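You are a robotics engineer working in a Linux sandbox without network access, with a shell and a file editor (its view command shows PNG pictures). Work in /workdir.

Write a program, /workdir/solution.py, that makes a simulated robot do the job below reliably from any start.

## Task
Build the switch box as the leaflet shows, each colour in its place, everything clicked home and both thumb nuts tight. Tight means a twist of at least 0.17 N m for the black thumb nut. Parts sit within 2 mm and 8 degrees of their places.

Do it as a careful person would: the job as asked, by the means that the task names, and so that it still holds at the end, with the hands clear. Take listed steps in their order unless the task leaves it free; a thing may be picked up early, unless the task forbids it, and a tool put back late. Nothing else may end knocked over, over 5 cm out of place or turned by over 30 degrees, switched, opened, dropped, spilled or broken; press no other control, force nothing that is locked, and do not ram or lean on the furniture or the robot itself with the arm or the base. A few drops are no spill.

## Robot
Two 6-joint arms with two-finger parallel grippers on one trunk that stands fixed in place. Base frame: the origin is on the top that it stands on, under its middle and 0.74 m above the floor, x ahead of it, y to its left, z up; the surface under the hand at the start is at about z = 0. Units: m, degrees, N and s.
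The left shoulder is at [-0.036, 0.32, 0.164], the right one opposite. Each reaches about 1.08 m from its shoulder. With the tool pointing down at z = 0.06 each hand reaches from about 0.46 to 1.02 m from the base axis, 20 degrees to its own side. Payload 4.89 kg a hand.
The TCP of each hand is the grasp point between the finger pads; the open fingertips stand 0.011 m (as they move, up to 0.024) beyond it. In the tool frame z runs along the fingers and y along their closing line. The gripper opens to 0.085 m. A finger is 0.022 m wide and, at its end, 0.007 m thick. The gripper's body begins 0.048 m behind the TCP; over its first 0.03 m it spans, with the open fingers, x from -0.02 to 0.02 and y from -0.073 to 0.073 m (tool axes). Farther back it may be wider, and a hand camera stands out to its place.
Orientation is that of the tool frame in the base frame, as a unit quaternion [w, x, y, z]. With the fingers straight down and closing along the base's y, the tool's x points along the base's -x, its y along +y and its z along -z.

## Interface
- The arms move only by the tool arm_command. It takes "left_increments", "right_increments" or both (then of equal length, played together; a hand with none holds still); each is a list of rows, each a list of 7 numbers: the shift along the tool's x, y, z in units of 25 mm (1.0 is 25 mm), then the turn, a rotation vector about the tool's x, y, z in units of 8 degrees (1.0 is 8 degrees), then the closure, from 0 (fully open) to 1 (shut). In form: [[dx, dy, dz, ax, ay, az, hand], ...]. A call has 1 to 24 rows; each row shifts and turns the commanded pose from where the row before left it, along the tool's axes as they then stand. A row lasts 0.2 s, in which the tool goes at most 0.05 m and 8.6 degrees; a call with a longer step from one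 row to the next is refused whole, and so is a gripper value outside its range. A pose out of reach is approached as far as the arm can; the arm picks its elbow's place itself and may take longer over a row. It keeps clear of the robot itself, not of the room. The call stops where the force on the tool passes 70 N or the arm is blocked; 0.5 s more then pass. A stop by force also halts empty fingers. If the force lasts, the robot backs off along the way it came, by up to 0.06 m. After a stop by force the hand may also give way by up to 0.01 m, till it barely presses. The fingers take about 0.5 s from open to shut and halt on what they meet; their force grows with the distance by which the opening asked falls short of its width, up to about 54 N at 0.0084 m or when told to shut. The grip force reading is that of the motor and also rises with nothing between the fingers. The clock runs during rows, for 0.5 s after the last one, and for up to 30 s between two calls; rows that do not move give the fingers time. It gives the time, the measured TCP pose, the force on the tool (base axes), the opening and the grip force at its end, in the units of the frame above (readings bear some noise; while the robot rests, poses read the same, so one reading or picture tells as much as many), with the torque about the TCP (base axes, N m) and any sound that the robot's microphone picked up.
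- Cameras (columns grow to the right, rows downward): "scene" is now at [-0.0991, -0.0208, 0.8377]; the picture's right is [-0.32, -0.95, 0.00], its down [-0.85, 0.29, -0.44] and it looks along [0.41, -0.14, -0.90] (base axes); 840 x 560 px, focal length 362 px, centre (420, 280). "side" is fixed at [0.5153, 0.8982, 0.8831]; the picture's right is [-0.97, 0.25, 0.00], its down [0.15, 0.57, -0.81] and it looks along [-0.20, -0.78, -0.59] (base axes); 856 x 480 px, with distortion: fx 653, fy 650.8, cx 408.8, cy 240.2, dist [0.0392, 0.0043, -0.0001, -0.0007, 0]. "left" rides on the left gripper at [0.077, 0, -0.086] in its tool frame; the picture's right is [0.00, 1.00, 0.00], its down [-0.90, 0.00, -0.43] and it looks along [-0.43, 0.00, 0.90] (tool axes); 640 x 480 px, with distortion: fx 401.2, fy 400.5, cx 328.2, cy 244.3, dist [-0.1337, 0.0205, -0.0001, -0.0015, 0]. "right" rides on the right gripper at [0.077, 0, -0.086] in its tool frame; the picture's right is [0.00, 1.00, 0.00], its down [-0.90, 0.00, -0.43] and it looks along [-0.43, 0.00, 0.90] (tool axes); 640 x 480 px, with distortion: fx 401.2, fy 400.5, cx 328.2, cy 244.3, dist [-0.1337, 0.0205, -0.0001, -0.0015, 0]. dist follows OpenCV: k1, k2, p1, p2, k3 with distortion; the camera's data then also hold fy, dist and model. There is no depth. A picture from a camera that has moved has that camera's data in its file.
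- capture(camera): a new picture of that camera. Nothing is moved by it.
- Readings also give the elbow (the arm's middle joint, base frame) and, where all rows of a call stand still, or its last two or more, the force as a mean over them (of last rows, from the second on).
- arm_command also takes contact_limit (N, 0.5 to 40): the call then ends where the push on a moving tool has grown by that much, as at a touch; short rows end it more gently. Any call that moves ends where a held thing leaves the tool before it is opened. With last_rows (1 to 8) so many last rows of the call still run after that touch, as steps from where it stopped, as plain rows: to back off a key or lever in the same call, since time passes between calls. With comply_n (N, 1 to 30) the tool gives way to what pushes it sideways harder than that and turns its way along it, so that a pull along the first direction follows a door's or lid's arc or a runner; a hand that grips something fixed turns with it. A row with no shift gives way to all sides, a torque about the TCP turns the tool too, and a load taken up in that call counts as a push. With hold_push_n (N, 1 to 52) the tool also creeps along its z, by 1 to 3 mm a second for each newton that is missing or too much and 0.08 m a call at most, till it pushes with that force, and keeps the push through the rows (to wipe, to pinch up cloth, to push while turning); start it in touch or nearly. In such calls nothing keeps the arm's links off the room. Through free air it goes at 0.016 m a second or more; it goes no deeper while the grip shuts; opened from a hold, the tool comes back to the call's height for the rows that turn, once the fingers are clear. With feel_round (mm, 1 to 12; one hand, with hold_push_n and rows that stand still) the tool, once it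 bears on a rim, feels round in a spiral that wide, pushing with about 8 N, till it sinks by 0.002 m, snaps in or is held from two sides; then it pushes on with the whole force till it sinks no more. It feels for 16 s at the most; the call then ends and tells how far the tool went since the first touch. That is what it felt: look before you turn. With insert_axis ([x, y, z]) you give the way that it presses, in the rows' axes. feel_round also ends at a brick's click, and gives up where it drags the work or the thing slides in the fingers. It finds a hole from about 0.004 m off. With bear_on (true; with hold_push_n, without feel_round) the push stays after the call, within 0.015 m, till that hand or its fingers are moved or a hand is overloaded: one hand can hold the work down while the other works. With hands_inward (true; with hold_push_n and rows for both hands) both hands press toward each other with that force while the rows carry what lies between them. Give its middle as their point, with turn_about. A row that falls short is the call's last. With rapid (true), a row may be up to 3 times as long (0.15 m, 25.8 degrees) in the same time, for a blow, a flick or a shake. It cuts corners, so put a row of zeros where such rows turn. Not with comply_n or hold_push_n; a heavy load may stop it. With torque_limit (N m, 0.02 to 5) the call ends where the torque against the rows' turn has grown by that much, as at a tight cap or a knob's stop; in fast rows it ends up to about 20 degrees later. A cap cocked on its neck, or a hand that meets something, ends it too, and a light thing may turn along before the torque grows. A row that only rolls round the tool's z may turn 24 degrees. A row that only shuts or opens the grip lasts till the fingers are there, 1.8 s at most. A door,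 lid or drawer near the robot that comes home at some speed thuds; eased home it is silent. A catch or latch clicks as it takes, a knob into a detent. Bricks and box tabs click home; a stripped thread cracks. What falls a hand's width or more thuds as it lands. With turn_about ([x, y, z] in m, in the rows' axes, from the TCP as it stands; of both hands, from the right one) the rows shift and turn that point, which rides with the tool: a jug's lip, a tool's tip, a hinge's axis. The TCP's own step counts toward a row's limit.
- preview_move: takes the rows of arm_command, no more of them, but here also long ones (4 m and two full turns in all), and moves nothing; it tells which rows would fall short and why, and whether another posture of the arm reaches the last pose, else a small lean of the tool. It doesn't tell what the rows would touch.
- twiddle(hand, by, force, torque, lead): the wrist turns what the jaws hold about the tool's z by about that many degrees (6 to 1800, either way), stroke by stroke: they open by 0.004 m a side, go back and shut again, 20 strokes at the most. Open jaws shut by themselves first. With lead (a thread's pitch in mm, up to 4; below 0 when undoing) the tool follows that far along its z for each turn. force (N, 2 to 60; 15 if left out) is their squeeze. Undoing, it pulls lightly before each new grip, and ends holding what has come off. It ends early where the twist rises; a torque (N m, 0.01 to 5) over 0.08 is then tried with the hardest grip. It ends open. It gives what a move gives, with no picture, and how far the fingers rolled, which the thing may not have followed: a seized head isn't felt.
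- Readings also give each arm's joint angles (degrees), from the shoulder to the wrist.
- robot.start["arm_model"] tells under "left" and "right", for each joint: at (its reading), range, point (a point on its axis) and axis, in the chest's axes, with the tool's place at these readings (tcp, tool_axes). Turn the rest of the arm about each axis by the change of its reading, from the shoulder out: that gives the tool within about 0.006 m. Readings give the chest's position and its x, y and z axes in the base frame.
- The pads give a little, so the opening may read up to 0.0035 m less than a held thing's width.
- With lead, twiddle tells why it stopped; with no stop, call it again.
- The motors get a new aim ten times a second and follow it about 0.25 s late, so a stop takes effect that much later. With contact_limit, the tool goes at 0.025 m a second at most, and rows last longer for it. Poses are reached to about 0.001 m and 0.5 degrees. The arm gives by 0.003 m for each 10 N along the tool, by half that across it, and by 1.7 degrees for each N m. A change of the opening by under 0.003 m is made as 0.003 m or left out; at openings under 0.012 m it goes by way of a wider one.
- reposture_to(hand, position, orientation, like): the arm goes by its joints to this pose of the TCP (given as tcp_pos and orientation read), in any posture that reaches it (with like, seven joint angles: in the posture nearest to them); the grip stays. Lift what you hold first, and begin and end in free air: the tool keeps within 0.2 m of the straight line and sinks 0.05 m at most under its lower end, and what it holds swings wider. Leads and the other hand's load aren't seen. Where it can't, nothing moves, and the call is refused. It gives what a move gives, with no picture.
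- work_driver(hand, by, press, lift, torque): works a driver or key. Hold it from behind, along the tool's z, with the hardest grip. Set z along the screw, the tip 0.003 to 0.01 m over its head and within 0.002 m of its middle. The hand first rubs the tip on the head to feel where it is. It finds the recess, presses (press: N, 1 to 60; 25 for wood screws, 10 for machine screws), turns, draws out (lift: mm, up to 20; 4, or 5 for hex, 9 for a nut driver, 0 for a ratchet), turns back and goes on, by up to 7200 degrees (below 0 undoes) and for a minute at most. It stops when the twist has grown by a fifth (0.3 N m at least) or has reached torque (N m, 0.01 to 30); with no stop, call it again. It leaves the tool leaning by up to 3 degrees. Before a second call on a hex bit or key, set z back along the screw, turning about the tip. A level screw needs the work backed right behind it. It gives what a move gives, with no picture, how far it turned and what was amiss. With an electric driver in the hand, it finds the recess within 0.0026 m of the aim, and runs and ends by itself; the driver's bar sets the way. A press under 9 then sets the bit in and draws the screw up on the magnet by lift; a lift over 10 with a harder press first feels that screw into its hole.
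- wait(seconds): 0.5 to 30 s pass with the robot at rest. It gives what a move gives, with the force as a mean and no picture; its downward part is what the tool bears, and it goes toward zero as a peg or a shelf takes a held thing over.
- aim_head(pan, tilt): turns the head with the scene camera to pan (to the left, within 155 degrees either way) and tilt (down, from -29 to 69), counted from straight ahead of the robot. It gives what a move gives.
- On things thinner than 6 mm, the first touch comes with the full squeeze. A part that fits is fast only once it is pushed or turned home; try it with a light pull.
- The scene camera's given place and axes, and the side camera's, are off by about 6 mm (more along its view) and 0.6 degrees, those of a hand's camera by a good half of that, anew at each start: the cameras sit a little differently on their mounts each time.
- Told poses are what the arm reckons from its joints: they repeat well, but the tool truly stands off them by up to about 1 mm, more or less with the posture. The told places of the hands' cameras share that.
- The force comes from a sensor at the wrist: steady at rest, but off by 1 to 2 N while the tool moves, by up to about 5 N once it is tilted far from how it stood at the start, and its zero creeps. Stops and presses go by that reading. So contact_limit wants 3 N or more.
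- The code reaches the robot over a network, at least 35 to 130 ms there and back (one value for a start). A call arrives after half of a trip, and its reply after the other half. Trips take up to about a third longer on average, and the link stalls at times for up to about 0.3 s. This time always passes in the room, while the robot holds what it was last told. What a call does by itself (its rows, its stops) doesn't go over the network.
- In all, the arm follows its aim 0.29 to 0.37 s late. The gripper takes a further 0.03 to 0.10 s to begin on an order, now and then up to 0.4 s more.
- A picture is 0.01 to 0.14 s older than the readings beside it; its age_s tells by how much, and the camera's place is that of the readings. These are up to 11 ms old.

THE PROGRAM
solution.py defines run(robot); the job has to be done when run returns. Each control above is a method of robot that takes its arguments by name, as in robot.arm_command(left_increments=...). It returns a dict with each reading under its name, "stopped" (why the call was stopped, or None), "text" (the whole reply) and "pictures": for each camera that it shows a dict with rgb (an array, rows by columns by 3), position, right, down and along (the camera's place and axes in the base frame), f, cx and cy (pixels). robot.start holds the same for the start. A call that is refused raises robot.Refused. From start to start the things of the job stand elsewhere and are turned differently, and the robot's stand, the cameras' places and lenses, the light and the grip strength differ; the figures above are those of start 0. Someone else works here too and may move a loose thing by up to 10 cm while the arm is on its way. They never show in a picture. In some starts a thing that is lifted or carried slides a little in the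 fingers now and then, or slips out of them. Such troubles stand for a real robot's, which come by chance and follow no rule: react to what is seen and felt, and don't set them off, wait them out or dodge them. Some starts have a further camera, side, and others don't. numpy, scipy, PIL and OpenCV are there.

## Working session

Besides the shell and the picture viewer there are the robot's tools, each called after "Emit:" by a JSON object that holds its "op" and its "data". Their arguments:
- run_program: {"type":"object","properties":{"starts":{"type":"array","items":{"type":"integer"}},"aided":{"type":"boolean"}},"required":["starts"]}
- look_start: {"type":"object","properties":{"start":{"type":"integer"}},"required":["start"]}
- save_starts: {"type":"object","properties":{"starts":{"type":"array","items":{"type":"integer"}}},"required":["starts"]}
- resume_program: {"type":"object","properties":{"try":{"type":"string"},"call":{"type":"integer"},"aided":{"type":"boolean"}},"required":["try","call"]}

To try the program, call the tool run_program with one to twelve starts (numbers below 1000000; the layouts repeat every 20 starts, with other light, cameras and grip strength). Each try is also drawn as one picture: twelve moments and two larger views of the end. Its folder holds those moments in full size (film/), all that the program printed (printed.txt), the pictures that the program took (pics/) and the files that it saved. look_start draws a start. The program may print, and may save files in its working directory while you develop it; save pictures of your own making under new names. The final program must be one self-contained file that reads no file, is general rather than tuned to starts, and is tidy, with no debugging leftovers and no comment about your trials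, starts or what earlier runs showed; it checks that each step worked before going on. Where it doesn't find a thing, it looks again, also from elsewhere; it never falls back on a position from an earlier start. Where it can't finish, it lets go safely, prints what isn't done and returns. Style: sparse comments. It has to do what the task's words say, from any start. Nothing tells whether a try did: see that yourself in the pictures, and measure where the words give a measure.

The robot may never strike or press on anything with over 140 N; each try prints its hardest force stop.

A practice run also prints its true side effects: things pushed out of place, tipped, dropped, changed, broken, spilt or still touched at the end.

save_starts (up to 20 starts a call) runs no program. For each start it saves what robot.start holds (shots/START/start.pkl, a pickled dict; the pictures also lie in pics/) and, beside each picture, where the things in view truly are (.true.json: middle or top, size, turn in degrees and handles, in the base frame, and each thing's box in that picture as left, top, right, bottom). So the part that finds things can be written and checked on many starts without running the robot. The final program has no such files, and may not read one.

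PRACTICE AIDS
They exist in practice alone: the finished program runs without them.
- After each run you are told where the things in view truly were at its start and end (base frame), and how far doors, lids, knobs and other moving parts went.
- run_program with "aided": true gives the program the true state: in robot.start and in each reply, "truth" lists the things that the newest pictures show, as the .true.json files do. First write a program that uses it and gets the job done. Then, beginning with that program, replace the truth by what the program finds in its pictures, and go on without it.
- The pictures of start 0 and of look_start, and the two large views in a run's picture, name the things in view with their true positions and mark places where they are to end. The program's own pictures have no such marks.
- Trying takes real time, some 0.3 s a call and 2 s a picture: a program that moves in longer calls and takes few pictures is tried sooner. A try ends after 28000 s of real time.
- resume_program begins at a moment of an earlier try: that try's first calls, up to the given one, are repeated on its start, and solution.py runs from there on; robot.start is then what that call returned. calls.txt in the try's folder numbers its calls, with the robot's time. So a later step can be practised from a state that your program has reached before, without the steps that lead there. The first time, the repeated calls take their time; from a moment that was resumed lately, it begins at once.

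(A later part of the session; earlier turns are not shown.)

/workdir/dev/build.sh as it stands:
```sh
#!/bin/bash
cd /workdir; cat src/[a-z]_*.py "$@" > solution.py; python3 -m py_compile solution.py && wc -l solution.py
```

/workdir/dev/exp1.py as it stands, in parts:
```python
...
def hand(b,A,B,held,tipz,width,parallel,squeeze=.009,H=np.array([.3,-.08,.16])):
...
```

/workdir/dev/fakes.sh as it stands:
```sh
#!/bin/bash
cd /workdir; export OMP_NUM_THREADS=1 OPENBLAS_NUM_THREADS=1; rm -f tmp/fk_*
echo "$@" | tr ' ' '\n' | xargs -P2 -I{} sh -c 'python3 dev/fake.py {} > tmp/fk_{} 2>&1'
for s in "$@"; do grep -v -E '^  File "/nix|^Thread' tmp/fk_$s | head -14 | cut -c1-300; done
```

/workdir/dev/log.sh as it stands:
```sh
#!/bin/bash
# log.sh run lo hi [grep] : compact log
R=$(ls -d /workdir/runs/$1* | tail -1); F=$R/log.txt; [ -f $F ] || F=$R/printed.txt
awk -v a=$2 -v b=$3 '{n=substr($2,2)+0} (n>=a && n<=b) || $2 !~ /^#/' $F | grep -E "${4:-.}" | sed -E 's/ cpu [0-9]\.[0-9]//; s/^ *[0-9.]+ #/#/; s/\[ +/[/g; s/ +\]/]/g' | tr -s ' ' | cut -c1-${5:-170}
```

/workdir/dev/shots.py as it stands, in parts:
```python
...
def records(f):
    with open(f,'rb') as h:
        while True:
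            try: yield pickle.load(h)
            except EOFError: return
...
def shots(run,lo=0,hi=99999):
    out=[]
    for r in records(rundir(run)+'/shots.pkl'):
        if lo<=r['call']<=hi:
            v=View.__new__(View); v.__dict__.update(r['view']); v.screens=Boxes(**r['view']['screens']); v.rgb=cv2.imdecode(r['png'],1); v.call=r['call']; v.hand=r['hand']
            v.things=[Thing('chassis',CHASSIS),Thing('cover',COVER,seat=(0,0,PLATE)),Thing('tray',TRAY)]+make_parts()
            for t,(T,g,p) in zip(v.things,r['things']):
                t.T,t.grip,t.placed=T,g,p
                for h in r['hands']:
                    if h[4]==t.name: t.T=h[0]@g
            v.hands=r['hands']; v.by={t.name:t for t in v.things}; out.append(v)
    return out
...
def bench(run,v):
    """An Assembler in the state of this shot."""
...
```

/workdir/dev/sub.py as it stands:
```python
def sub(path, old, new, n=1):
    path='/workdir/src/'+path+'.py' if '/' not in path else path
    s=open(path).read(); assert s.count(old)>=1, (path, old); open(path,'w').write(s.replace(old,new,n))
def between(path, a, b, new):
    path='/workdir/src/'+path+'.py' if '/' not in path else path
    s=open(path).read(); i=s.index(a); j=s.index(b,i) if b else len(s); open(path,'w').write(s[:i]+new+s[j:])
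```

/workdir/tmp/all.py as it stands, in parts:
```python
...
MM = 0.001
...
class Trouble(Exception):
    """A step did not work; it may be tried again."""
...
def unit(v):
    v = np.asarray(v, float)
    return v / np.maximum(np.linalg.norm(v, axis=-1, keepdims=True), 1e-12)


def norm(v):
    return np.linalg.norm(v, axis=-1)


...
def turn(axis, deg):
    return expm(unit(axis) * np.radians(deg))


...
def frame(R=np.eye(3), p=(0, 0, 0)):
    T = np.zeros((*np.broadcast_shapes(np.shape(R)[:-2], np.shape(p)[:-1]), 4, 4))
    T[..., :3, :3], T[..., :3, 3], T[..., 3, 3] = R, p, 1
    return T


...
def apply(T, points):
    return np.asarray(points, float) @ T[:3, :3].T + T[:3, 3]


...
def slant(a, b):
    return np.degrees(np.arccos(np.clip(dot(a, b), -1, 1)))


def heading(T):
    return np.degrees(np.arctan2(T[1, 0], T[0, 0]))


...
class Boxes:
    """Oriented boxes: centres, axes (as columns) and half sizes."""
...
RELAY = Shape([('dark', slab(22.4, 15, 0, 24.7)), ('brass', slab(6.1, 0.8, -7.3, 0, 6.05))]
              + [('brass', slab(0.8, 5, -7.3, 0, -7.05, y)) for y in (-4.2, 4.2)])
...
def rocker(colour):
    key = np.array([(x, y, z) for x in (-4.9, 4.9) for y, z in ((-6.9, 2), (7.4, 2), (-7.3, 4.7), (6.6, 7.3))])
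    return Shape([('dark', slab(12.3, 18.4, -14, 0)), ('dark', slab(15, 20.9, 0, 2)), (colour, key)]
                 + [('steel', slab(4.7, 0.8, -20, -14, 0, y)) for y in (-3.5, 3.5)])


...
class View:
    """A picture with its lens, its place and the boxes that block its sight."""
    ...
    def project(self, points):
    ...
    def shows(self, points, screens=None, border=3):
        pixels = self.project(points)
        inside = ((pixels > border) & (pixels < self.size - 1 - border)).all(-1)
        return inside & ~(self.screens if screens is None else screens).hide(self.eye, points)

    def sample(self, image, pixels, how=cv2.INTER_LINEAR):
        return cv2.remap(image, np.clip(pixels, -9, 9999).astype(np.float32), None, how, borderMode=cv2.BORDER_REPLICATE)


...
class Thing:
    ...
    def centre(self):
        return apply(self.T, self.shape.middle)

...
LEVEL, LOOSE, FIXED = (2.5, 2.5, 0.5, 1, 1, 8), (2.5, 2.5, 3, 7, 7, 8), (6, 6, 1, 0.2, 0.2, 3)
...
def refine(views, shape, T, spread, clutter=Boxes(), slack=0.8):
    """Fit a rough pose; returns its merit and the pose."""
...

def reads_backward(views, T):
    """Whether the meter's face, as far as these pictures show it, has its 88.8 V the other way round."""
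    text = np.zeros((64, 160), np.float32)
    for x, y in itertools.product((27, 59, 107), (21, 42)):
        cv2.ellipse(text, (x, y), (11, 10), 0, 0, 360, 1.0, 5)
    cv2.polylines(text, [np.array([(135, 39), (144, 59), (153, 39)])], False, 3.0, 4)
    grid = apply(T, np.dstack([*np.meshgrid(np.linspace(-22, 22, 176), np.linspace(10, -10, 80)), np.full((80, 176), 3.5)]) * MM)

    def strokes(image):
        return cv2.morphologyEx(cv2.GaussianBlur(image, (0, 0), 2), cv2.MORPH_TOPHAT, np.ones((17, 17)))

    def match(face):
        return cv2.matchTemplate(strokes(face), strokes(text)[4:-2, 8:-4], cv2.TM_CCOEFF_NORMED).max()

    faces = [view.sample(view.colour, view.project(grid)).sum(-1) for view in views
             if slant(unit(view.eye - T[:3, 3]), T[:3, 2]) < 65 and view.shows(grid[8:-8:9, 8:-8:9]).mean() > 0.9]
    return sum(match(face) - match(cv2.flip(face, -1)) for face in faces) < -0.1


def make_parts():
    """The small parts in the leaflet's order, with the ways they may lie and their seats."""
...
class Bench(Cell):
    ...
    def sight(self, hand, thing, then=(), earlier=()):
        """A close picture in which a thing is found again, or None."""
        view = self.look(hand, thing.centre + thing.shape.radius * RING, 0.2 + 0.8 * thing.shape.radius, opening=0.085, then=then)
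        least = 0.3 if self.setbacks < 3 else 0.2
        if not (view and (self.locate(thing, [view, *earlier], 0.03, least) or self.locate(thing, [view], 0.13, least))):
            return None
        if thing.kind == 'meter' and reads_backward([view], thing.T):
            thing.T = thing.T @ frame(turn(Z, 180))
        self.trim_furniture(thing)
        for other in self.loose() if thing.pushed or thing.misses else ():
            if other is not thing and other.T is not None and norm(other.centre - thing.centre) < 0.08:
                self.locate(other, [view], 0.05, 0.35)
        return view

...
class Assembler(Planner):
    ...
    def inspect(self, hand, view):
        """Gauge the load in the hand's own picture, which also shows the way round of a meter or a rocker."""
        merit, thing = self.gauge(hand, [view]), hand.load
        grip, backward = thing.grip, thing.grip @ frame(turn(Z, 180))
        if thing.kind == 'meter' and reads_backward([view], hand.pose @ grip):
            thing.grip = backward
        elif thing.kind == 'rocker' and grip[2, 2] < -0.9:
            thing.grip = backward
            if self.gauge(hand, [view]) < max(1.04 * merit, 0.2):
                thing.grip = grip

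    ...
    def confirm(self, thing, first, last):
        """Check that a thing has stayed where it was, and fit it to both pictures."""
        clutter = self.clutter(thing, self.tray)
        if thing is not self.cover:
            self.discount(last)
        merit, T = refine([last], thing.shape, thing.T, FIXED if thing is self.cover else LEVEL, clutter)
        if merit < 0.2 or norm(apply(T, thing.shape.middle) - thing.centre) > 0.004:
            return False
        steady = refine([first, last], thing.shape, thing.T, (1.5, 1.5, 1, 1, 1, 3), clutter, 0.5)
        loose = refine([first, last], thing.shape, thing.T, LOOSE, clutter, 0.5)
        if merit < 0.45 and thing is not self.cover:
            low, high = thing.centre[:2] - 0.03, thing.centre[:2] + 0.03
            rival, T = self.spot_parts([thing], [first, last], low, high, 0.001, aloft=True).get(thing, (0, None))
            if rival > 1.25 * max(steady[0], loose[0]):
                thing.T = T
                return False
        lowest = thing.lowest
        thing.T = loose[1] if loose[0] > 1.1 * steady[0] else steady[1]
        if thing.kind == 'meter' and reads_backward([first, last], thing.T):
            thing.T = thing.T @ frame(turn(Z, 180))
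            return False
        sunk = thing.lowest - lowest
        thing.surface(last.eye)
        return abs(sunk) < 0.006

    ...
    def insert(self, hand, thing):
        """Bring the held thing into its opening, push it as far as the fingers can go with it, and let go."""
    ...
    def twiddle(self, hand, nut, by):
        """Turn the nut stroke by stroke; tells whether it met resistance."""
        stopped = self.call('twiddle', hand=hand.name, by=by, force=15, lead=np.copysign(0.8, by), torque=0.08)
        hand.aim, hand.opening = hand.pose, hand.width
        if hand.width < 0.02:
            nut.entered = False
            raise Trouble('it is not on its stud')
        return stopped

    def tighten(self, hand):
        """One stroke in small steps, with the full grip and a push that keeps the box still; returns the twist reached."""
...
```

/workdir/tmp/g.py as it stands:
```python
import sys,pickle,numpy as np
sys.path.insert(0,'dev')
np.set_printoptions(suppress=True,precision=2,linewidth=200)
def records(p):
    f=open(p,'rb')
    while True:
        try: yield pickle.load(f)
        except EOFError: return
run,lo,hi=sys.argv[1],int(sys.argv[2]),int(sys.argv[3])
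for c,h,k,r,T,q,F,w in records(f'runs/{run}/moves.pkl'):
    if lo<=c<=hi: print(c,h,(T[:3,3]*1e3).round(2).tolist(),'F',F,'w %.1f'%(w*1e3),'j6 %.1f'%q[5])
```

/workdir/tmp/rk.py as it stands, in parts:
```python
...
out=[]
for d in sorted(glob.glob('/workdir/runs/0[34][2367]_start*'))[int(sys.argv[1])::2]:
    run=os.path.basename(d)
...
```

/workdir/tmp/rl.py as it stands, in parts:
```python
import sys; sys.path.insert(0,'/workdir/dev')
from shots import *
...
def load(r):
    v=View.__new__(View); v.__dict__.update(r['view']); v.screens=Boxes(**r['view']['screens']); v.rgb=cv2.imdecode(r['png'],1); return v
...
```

View /workdir/tmp/m.png

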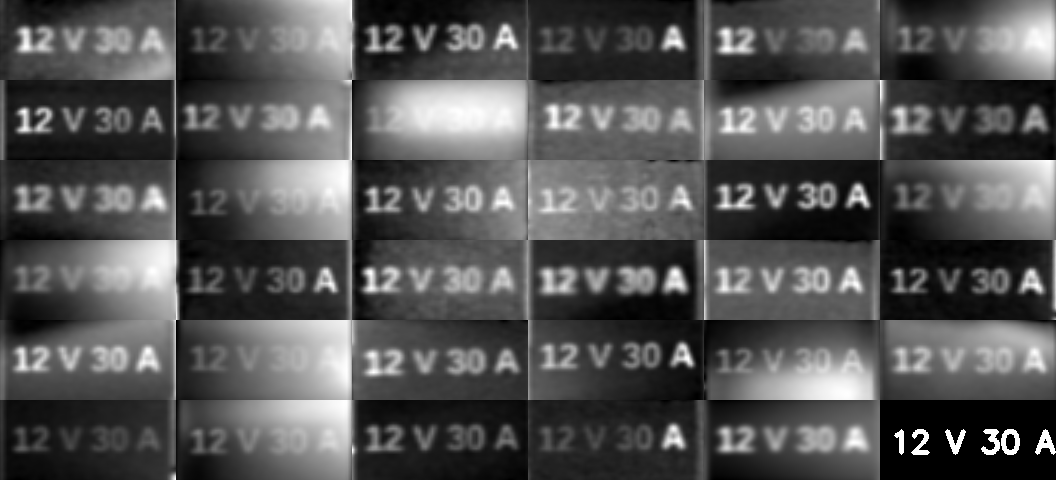

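```bash
cd /workdir && export OMP_NUM_THREADS=1 OPENBLAS_NUM_THREADS=1; grep -n "reads_backward" src/*.py dev/*.py | cut -c1-170; python3 - <<'EOF'
import sys; sys.path.insert(0,'/workdir/dev')
from sub import *
between('e_find','def reads_backward(views, T):','    def strokes(image):','''def lettering(kind):
    """The print on a meter's or a relay's top: a picture of it, and the half length, half width and height of its field (mm)."""
    text = np.zeros((64, 160), np.float32)
    if kind == 'relay':
        for word, x in (('1', 4), ('2', 22), ('V', 52), ('3', 83), ('0', 102), ('A', 132)):
            cv2.putText(text, word, (x, 42), cv2.FONT_HERSHEY_SIMPLEX, 1.0, 1.0, 3)
        return text, 11, 5, 24.7
    for x, y in itertools.product((27, 59, 107), (21, 42)):
        cv2.ellipse(text, (x, y), (11, 10), 0, 0, 360, 1.0, 5)
    cv2.polylines(text, [np.array([(135, 39), (144, 59), (153, 39)])], False, 3.0, 4)
    return text, 22, 10, 3.5


def reads_backward(views, kind, T):
    """Whether a thing's print, as far as these pictures show it, runs the other way round than its pose has it."""
    if kind not in ('meter', 'relay'):
        return False
    text, long, wide, high = lettering(kind)
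    grid = apply(T, np.dstack([*np.meshgrid(np.linspace(-long, long, 176), np.linspace(wide, -wide, 80)), np.full((80, 176), high)]) * MM)

''')
sub('g_bench',"if thing.kind == 'meter' and reads_backward([view], thing.T):","if reads_backward([view], thing.kind, thing.T):")
sub('i_job',"if thing.kind == 'meter' and reads_backward([view], hand.pose @ grip):","if reads_backward([view], thing.kind, hand.pose @ grip):")
sub('i_job',"if thing.kind == 'meter' and reads_backward([first, last], thing.T):","if reads_backward([first, last], thing.kind, thing.T):")
sub('i_job',"the way round of a meter or a rocker.","the way round of a relay, a meter or a rocker.")
EOF
cat > tmp/rl2.py <<'EOF'
import sys; sys.path.insert(0,'/workdir/dev')
from shots import *
text=lettering('relay')[0]
def strokes(image): return cv2.morphologyEx(cv2.GaussianBlur(image, (0, 0), 2), cv2.MORPH_TOPHAT, np.ones((17, 17)))
def match(face): return cv2.matchTemplate(strokes(face), strokes(text)[4:-2, 8:-4], cv2.TM_CCOEFF_NORMED).max()
d=sorted((round(match(f[2])-match(cv2.flip(f[2],-1)),2),round(match(f[2]),2),f[0],f[1]) for f in pickle.load(open('/workdir/tmp/rl.pkl','rb')))
print(d[:8]); print(np.percentile([x[0] for x in d],[5,25,50,75,95]))
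for v in shots('043_start130',264,335):
    t=v.by['relay']; T=t.T
    if T is None or not v.shows(t.centre[None])[0]: continue
    m,T=refine([v],RELAY,T,LEVEL)
    if heading(T)>0: T=T@frame(turn(Z,180))
    grid = apply(T, np.dstack([*np.meshgrid(np.linspace(-11, 11, 176), np.linspace(5, -5, 80)), np.full((80, 176), 24.7)]) * MM)
    f=v.sample(v.colour,v.project(grid)).sum(-1); print(v.call,round(m,2),round(norm(v.eye-t.centre),2),round(match(f)-match(cv2.flip(f,-1)),2),end=' | ')
EOF
python3 tmp/rl2.py
```

```text
src/e_find.py:233:def reads_backward(views, T):
src/g_bench.py:214:        if thing.kind == 'meter' and reads_backward([view], thing.T):
src/i_job.py:39:        if thing.kind == 'meter' and reads_backward([view], hand.pose @ grip):
src/i_job.py:109:        if thing.kind == 'meter' and reads_backward([first, last], thing.T):
dev/fake.py:48:reads_backward=lambda *a:False
[(np.float32(-0.32), np.float32(0.42), '043_start130', 488), (np.float32(-0.17), np.float32(0.32), '043_start130', 486), (np.float32(0.06), np.float32(0.53), '042_start120', 311), (np.float32(0.09), np.float32(0.52), '037_start114', 295), (np.float32(0.13), np.float32(0.49), '036_start85', 278), (np.float32(0.13), np.float32(0.55), '043_start130', 678), (np.float32(0.14), np.float32(0.39), '042_start120', 307), (np.float32(0.14), np.float32(0.46), '043_start139', 272)]
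[0.14 0.2  0.23 0.27 0.31]
264 0.7 0.22 0.2 | 267 0.67 0.38 0.16 | 269 0.81 0.22 0.25 | 272 0.38 0.46 0.16 | 274 0.3 0.62 0.0 | 278 0.3 0.43 0.09 | 280 0.27 0.41 0.09 | 282 0.28 0.44 0.11 | 284 0.6 0.47 0.04 | 296 0.34 0.49 0.1 | 300 0.29 0.51 0.04 | 302 0.68 0.22 0.2 | 306 0.74 0.38 0.13 | 309 0.5 0.22 0.01 | 311 0.75 0.22 0.22 | 314 0.35 0.38 0.19 | 316 0.52 0.22 0.08 | 318 0.81 0.22 0.25 | 321 0.76 0.38 0.1 | 323 0.49 0.22 -0.0 | 325 0.78 0.22 0.27 | 328 0.74 0.38 0.13 | 330 0.41 0.22 -0.03 | 332 0.79 0.22 0.22 | 335 0.66 0.38 0.15 | 
```

```bash
cd /workdir && export OMP_NUM_THREADS=1 OPENBLAS_NUM_THREADS=1; cat > tmp/rl3.py <<'EOF'
import sys,os; sys.path.insert(0,'/workdir/dev')
from shots import *
names=['chassis','cover','tray']+[t.name for t in make_parts()]; k=names.index('relay')
def load(r):
    v=View.__new__(View); v.__dict__.update(r['view']); v.screens=Boxes(**r['view']['screens']); v.rgb=cv2.imdecode(r['png'],1); return v
n=0
for d in sorted(glob.glob('/workdir/runs/0[34][2367]_start*'))[int(sys.argv[1])::2]:
    if not os.path.exists(d+'/shots.pkl'): continue
    for r in records(d+'/shots.pkl'):
        T,g,p=r['things'][k]
        if p: break
        for h in r['hands']:
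            if h[4]=='relay': T=h[0]@g
        eye=r['view']['T'][:3,3]
        if T is None or norm(eye-T[:3,3])>.26 or slant(unit(eye-T[:3,3]),T[:3,2])>70: continue
        v=load(r); m,T=refine([v],RELAY,T,LOOSE); n+=1
        if reads_backward([v],'relay',T): print(os.path.basename(d),r['call'],round(m,2),T[2,:3])
print(n)
EOF
python3 tmp/rl3.py 0 & python3 tmp/rl3.py 1; wait
dev/log.sh 043_start113 385 470 . 190 | head -40;  dev/log.sh 043_start134 185 262 . 190 | head -50
```

```text
248
043_start130 302 0.77 [0.01 0.02 1.  ]
043_start130 311 0.56 [-0.01 -0.09  1.  ]
043_start130 318 0.8 [-0.01  0.01  1.  ]
043_start130 325 0.77 [-0.02 -0.02  1.  ]
043_start130 332 0.79 [-0.02 -0.04  1.  ]
043_start130 409 0.58 [0.03 0.03 1.  ]
043_start130 417 0.77 [-0.02 -0.02  1.  ]
043_start130 424 0.57 [0.03 0.02 1.  ]
043_start130 429 0.56 [-0.01  0.03  1.  ]
043_start130 461 0.72 [-0.03 -0.02  1.  ]
043_start130 469 0.47 [-0.04 -0.05  1.  ]
043_start130 477 0.8 [-0.02 -0.04  1.  ]
043_start130 479 0.59 [0.01 0.02 1.  ]
043_start130 486 0.55 [ 0.07 -0.02  1.  ]
043_start130 488 0.61 [-0.01 -0.03  1.  ]
043_start130 495 0.77 [-0.    0.01  1.  ]
274
#385 ! the wrist has no room to roll fingers rolled: 0.0
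#385 twiddle left first nut -> str
#386 register 0.74 [-0.3 0.21 -0.27 -0. 0.05 0.11]
#387 over_stud left first nut -> 4.880
#388 ! the wrist has no room to roll fingers rolled: 0.0
#388 twiddle left first nut -> str
#389 register 0.73 [-0.06 -0.22 -0.06 0. 0.02 0.22]
#390 over_stud left first nut -> 4.903
#391 ! the wrist has no room to roll fingers rolled: 0.0
#391 twiddle left first nut -> str
#392 register 0.75 [0.3 -0.23 0.28 0.05 -0.04 0.07]
#393 over_stud left first nut -> 5.011
#394 ! the wrist has no room to roll fingers rolled: 0.0
#394 twiddle left first nut -> str
#395 register 0.75 [-0.27 -0.57 -0.19 0.06 -0.01 0.]
#396 over_stud left first nut -> 4.972
#397 ! the wrist has no room to roll fingers rolled: 0.0
#397 twiddle left first nut -> str
#398 register 0.74 [-0.17 -0.16 0.02 -0.03 -0.09 0.26]
#399 over_stud left first nut -> 4.976
#400 ! the wrist has no room to roll fingers rolled: 0.0
#400 twiddle left first nut -> str
#401 register 0.75 [0.2 -0.38 0.17 -0. -0.04 0.21]
#402 over_stud left first nut -> 5.002
#403 ! the wrist has no room to roll fingers rolled: 0.0
#403 twiddle left first nut -> str
#404 register 0.74 [-0.33 -0.5 0.02 -0. 0.07 0.11]
#405 over_stud left first nut -> 5.107
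#406 ! the wrist has no room to roll fingers rolled: 0.0
#406 twiddle left first nut -> str
#407 register 0.74 [0.03 -0.44 -0.21 0. 0.01 0.21]
#408 over_stud left first nut -> 5.121
#409 ! the wrist has no room to roll fingers rolled: 0.0
#409 twiddle left first nut -> str
#410 register 0.75 [-0.37 -0.08 0.22 0.05 -0.03 0.2]
#411 over_stud left first nut -> 5.247
#412 ! the wrist has no room to roll fingers rolled: 0.0
#412 twiddle left first nut -> str
#413 register 0.74 [-0.1 -0.32 0.06 0.02 -0.07 -0.09]
#414 over_stud left first nut -> 5.182
#185 register 0.82 [0.28 0.08 0.11 -0.06 0.08 -0.09]
#185 register 0.85 [-0.05 0.73 -0.46 0.43 0.11 0.19]
#185 gauge right 2 merit 0.32 change [-0.08 -0.13 0.14 -1.67 0.04 -0.03] w 4.7
#189 left 6.81 side [0.03 0.14] F [0.6 0.7 -0.4]
#191 yields right -> True
#191 enter right yellow fuse -> True
#195 bear 6.5:20(1,-0) 4.9:26(-1,0) 4.8:31(1,0) 4.8:1(-0,-3)
#198 step_aside left -> False
#216 bear 8.1:-0(-0,1) 5.9:5(-1,1) 5.5:14(0,-0) 5.2:23(-2,1) 3.9:32(-2,-1) 3.7:41(0,-2) 3.6:50(4,-2) 3.5:52(3,-3) 3.5:54(3,2) 3.5:58(2,1) 3.5:59(-1,2) 3.4:61(2,1) 3.4:59(-1,-1) 3.4:59(-1,1) 
#216 press right yellow fuse -> False
#217 SETBACK yellow fuse it is not home
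#217 recover yellow fuse -> None
#217 ===== yellow fuse [304. 102. 21.]
#219 register 0.82 [-0.27 0.12 0.09 -0.05 0.01 0.09]
#219 come_over yellow fuse -> right
#221 step_aside left -> False
#231 ! heard: snap
#232 bear 10.4:0(-0,-1) 6.7:-0(0,-1) 4.8:5(-1,0) 4.2:14(2,-1) 4.0:21(3,-0) 3.9:31(1,0) 3.8:40(3,-2) 1.8:46(9,-4)* 2.4:0(0,-1)
#232 press right yellow fuse -> True
#233 ===== brown fuse [444. 121. 2.]
#233 any_pick brown fuse -> pick right w18.2 o29.2 tilt0 p[-6.4 -0. 22.9]
#235 spot bfuse 0.85
#235 any_pick brown fuse -> pick right w18.2 o29.2 tilt0 p[-6.4 -0. 22.9]
#237 confirm True merit 0.84 0.71 change [-0. 0.1 0.3] at [445.2 120.7 2.5] low 0.3 up [1. 0. 0.06]
#244 lift 24.4 35.5:-1(0,0) 81.0:-2(0,0)
#244 pick_up brown fuse -> right
#245 gauge right 1 merit 0.55 change [0.07 -0. -0.41 0.22 -0.9 -0.2] w 18.5
#245 suits right brown fuse -> False
#249 gauge right 2 merit 0.58 change [-0.12 0.02 -0.07 -0.03 1.45 -0.02] w 18.5
#254 hand_over right brown fuse -> True
#255 gauge left 1 merit 0.37 change [0.13 -0.2 0.38 0.69 0.45 -0.55] w 5.3
#257 register 0.78 [-0.19 -0.75 -0.48 -0.03 -0.16 0.16]
#257 gauge left 1 merit 0.37 change [-0.03 0. -0. 0.02 -0.54 0.01] w 5.3
#262 register 0.85 [0.08 0.36 -0.02 -0.12 0.23 -0.07]
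#262 register 0.69 [-0.46 0.76 -0.76 0.19 0.21 -0.38]
#262 gauge left 2 merit 0.25 change [-0.28 0.05 0.32 -0.16 -0.32 0.11] w 5.3
```

```bash
cd /workdir && export OMP_NUM_THREADS=1 OPENBLAS_NUM_THREADS=1; dev/log.sh 043_start113 362 385 . 190 | head -20; dev/log.sh 043_start113 414 440 . 190 | head -20; python3 tmp/g.py 043_start113 366 378; python3 tmp/g.py 043_start113 415 421; grep -l "no room to roll" runs/0[34]*/log.txt; python3 - <<'EOF'
import sys; sys.path.insert(0,'/workdir/dev')
from shots import *
for v in shots('043_start113',372,374)+shots('043_start113',418,421):
    print(v.call,[(h[0][:3,3]/MM).round() for h in v.hands],[h[2].round() for h in v.hands])
b=bench('043_start113',v); print(b.robot.start['arm_model']['left'] if 0 else [j['range'] for j in b.robot.start['arm_model']['left']['joints']] if 'joints' in b.robot.start['arm_model']['left'] else b.robot.start['arm_model']['left'].keys())
EOF
```

```text
#363 register 0.77 [-0.44 0.29 0.04 -0.01 0.06 0.05]
#363 register 0.81 [0.78 0.97 0.45 -0.02 -0.22 -0.13]
#363 gauge left 2 merit 0.62 change [0.52 -0.01 -0.62 0.2 0.49 -0.] w 24.8
#367 left 9.83 side [0.26 0.14] F [1.8 0.7 -0.5]
#371 left 7.33 side [-0.1 0.21] F [0.5 0.4 0.6]
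#371 enter left first nut -> True
#371 left 7.33 side [-0.1 0.21] F [0.5 0.4 0.6]
#374 register 0.73 [-0.04 -0.59 0.05 0.01 -0.01 0.12]
#375 over_stud left first nut -> 4.919
#376 ! the wrist has no room to roll fingers rolled: 0.0
#376 twiddle left first nut -> str
#377 register 0.74 [0.03 -0.39 -0.24 -0.08 -0.1 0.03]
#378 over_stud left first nut -> 4.922
#379 ! the wrist has no room to roll fingers rolled: 0.0
#379 twiddle left first nut -> str
#380 register 0.74 [-0.34 0.17 -0.3 -0.03 0.01 0.03]
#381 over_stud left first nut -> 4.868
#382 ! the wrist has no room to roll fingers rolled: 0.0
#382 twiddle left first nut -> str
#383 register 0.76 [0.25 -0.7 0.51 0.06 0. 0.08]
#414 over_stud left first nut -> 5.182
#415 ! the wrist has no room to roll fingers rolled: 0.0
#415 twiddle left first nut -> str
#415 screw_down left first nut -> False
#416 SETBACK first nut it is not home
#416 recover first nut -> None
#416 ===== first nut [121. 234. 69.]
#420 register 0.85 [0.73 0.53 0.71 0.03 0.13 0.21]
#420 come_over first nut -> right
#421 register 0.85 [0.04 0.03 0.05 0.01 0.02 0.01]
#422 over_stud right first nut -> 5.628
#423 ! fingers rolled: 881.0
#423 twiddle right first nut -> None
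#424 register 0.72 [-0.1 -0.71 -0.01 -0.04 -0.07 0.19]
#425 over_stud right first nut -> 2.160
#426 ! fingers rolled: 900.0
#426 twiddle right first nut -> None
#427 register 0.72 [0.1 -0.36 0. -0.1 -0.05 0.14]
#428 over_stud right first nut -> 0.229
#429 ! the twist at the wrist rose to the torque asked for fingers rolled: 383.0
366 left [127.1, 236.8, 104.0] F [0.2 0.2 0.4] w 24.8 j6 133.3
367 left [127.9, 236.9, 101.5] F [ 1.8  0.7 -0.5] w 24.8 j6 133.2
368 left [127.7, 236.7, 102.0] F [0.8 0.1 0.2] w 24.8 j6 133.2
369 left [127.5, 236.9, 104.9] F [ 0.2  0.2 -0.4] w 24.8 j6 133.2
370 left [127.7, 236.8, 103.7] F [ 0.   0.1 -0.1] w 24.8 j6 133.2
371 left [127.7, 237.2, 99.0] F [0.5 0.4 0.6] w 24.8 j6 132.6
372 left [127.4, 237.4, 96.4] F [1.3 1.3 3.5] w 24.8 j6 132.7
373 left [127.4, 237.2, 94.2] F [0.1 0.3 0. ] w 32.9 j6 132.7
375 left [126.5, 236.9, 92.1] F [-0.1  0.   0.1] w 32.9 j6 132.8
378 left [126.7, 237.4, 91.0] F [ 0.1  0.1 -0.3] w 24.8 j6 132.3
416 left [122.1, 233.0, 145.3] F [-0.3  0.4 -0.1] w 24.5 j6 134.8
417 left [-56.3, 237.2, 465.2] F [ 0.   0.5 -0.1] w 24.5 j6 133.9
418 left [-56.2, 237.3, 465.2] F [ 0.2  0.5 -0.1] w 24.5 j6 133.8
419 right [122.2, 234.1, 137.8] F [-0.1  0.2 -0.3] w 34.7 j6 -4.4
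runs/043_start113/log.txt
374 [array([127., 237.,  94.]), array([229., 233., 109.])] [array([ 27., -52., 155., 102.,  90., 133.]), array([47., 41., 79., 79., 40., -3.])]
420 [array([-56., 237., 465.]), array([122., 234., 138.])] [array([ 84., -38.,  96.,  58.,  90., 134.]), array([ 73.,  26.,  89., 115.,  90.,  -4.])]
421 [array([-56., 237., 465.]), array([122., 234., 138.])] [array([ 84., -38.,  96.,  58.,  90., 134.]), array([ 73.,  26.,  89., 115.,  90.,  -4.])]
dict_keys(['at', 'range', 'point', 'axis', 'slides', 'tcp', 'tool_axes'])
```

```bash
cd /workdir && export OMP_NUM_THREADS=1 OPENBLAS_NUM_THREADS=1; python3 - <<'EOF'
import sys; sys.path.insert(0,'/workdir/dev')
from sub import *
sub('i_job','''            raise Trouble('it is not on its stud')
''','''            raise Trouble('it is not on its stud')
        if 'no room' in str(stopped):
            raise Trouble(stopped)
''')
EOF
grep -n "suits\|inspect" dev/trace.py dev/fake.py | cut -c1-220; timeout 500 dev/fakes.sh 17 10 2>&1 | tail -12; dev/build.sh dev/trace.py; rm -rf tmp/src044; cp -r src tmp/src044
```

```text
dev/trace.py:87:for n in 'sight look meeting locate suits step_aside adjusted drive'.split(): wrap(Assembler,n,True)
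17 clock 704 shots 142 cpu 79 | r0.H l0.H r0.H r0.H l0.H r0 l0 l15.h.PUT.l0 r1 l0.H r0 l0.H r0.H l55n.H r0.H l0.H r0.H
10 clock 799 shots 146 cpu 91 | l0.H r0.H l0.H r0.H l15.H r0 r0.h.PUT.r0 l0 l1 l0.H r0.H l0.H r0.H r0.H l0.H r0.H PUSH30.l15.H
2335 solution.py
```

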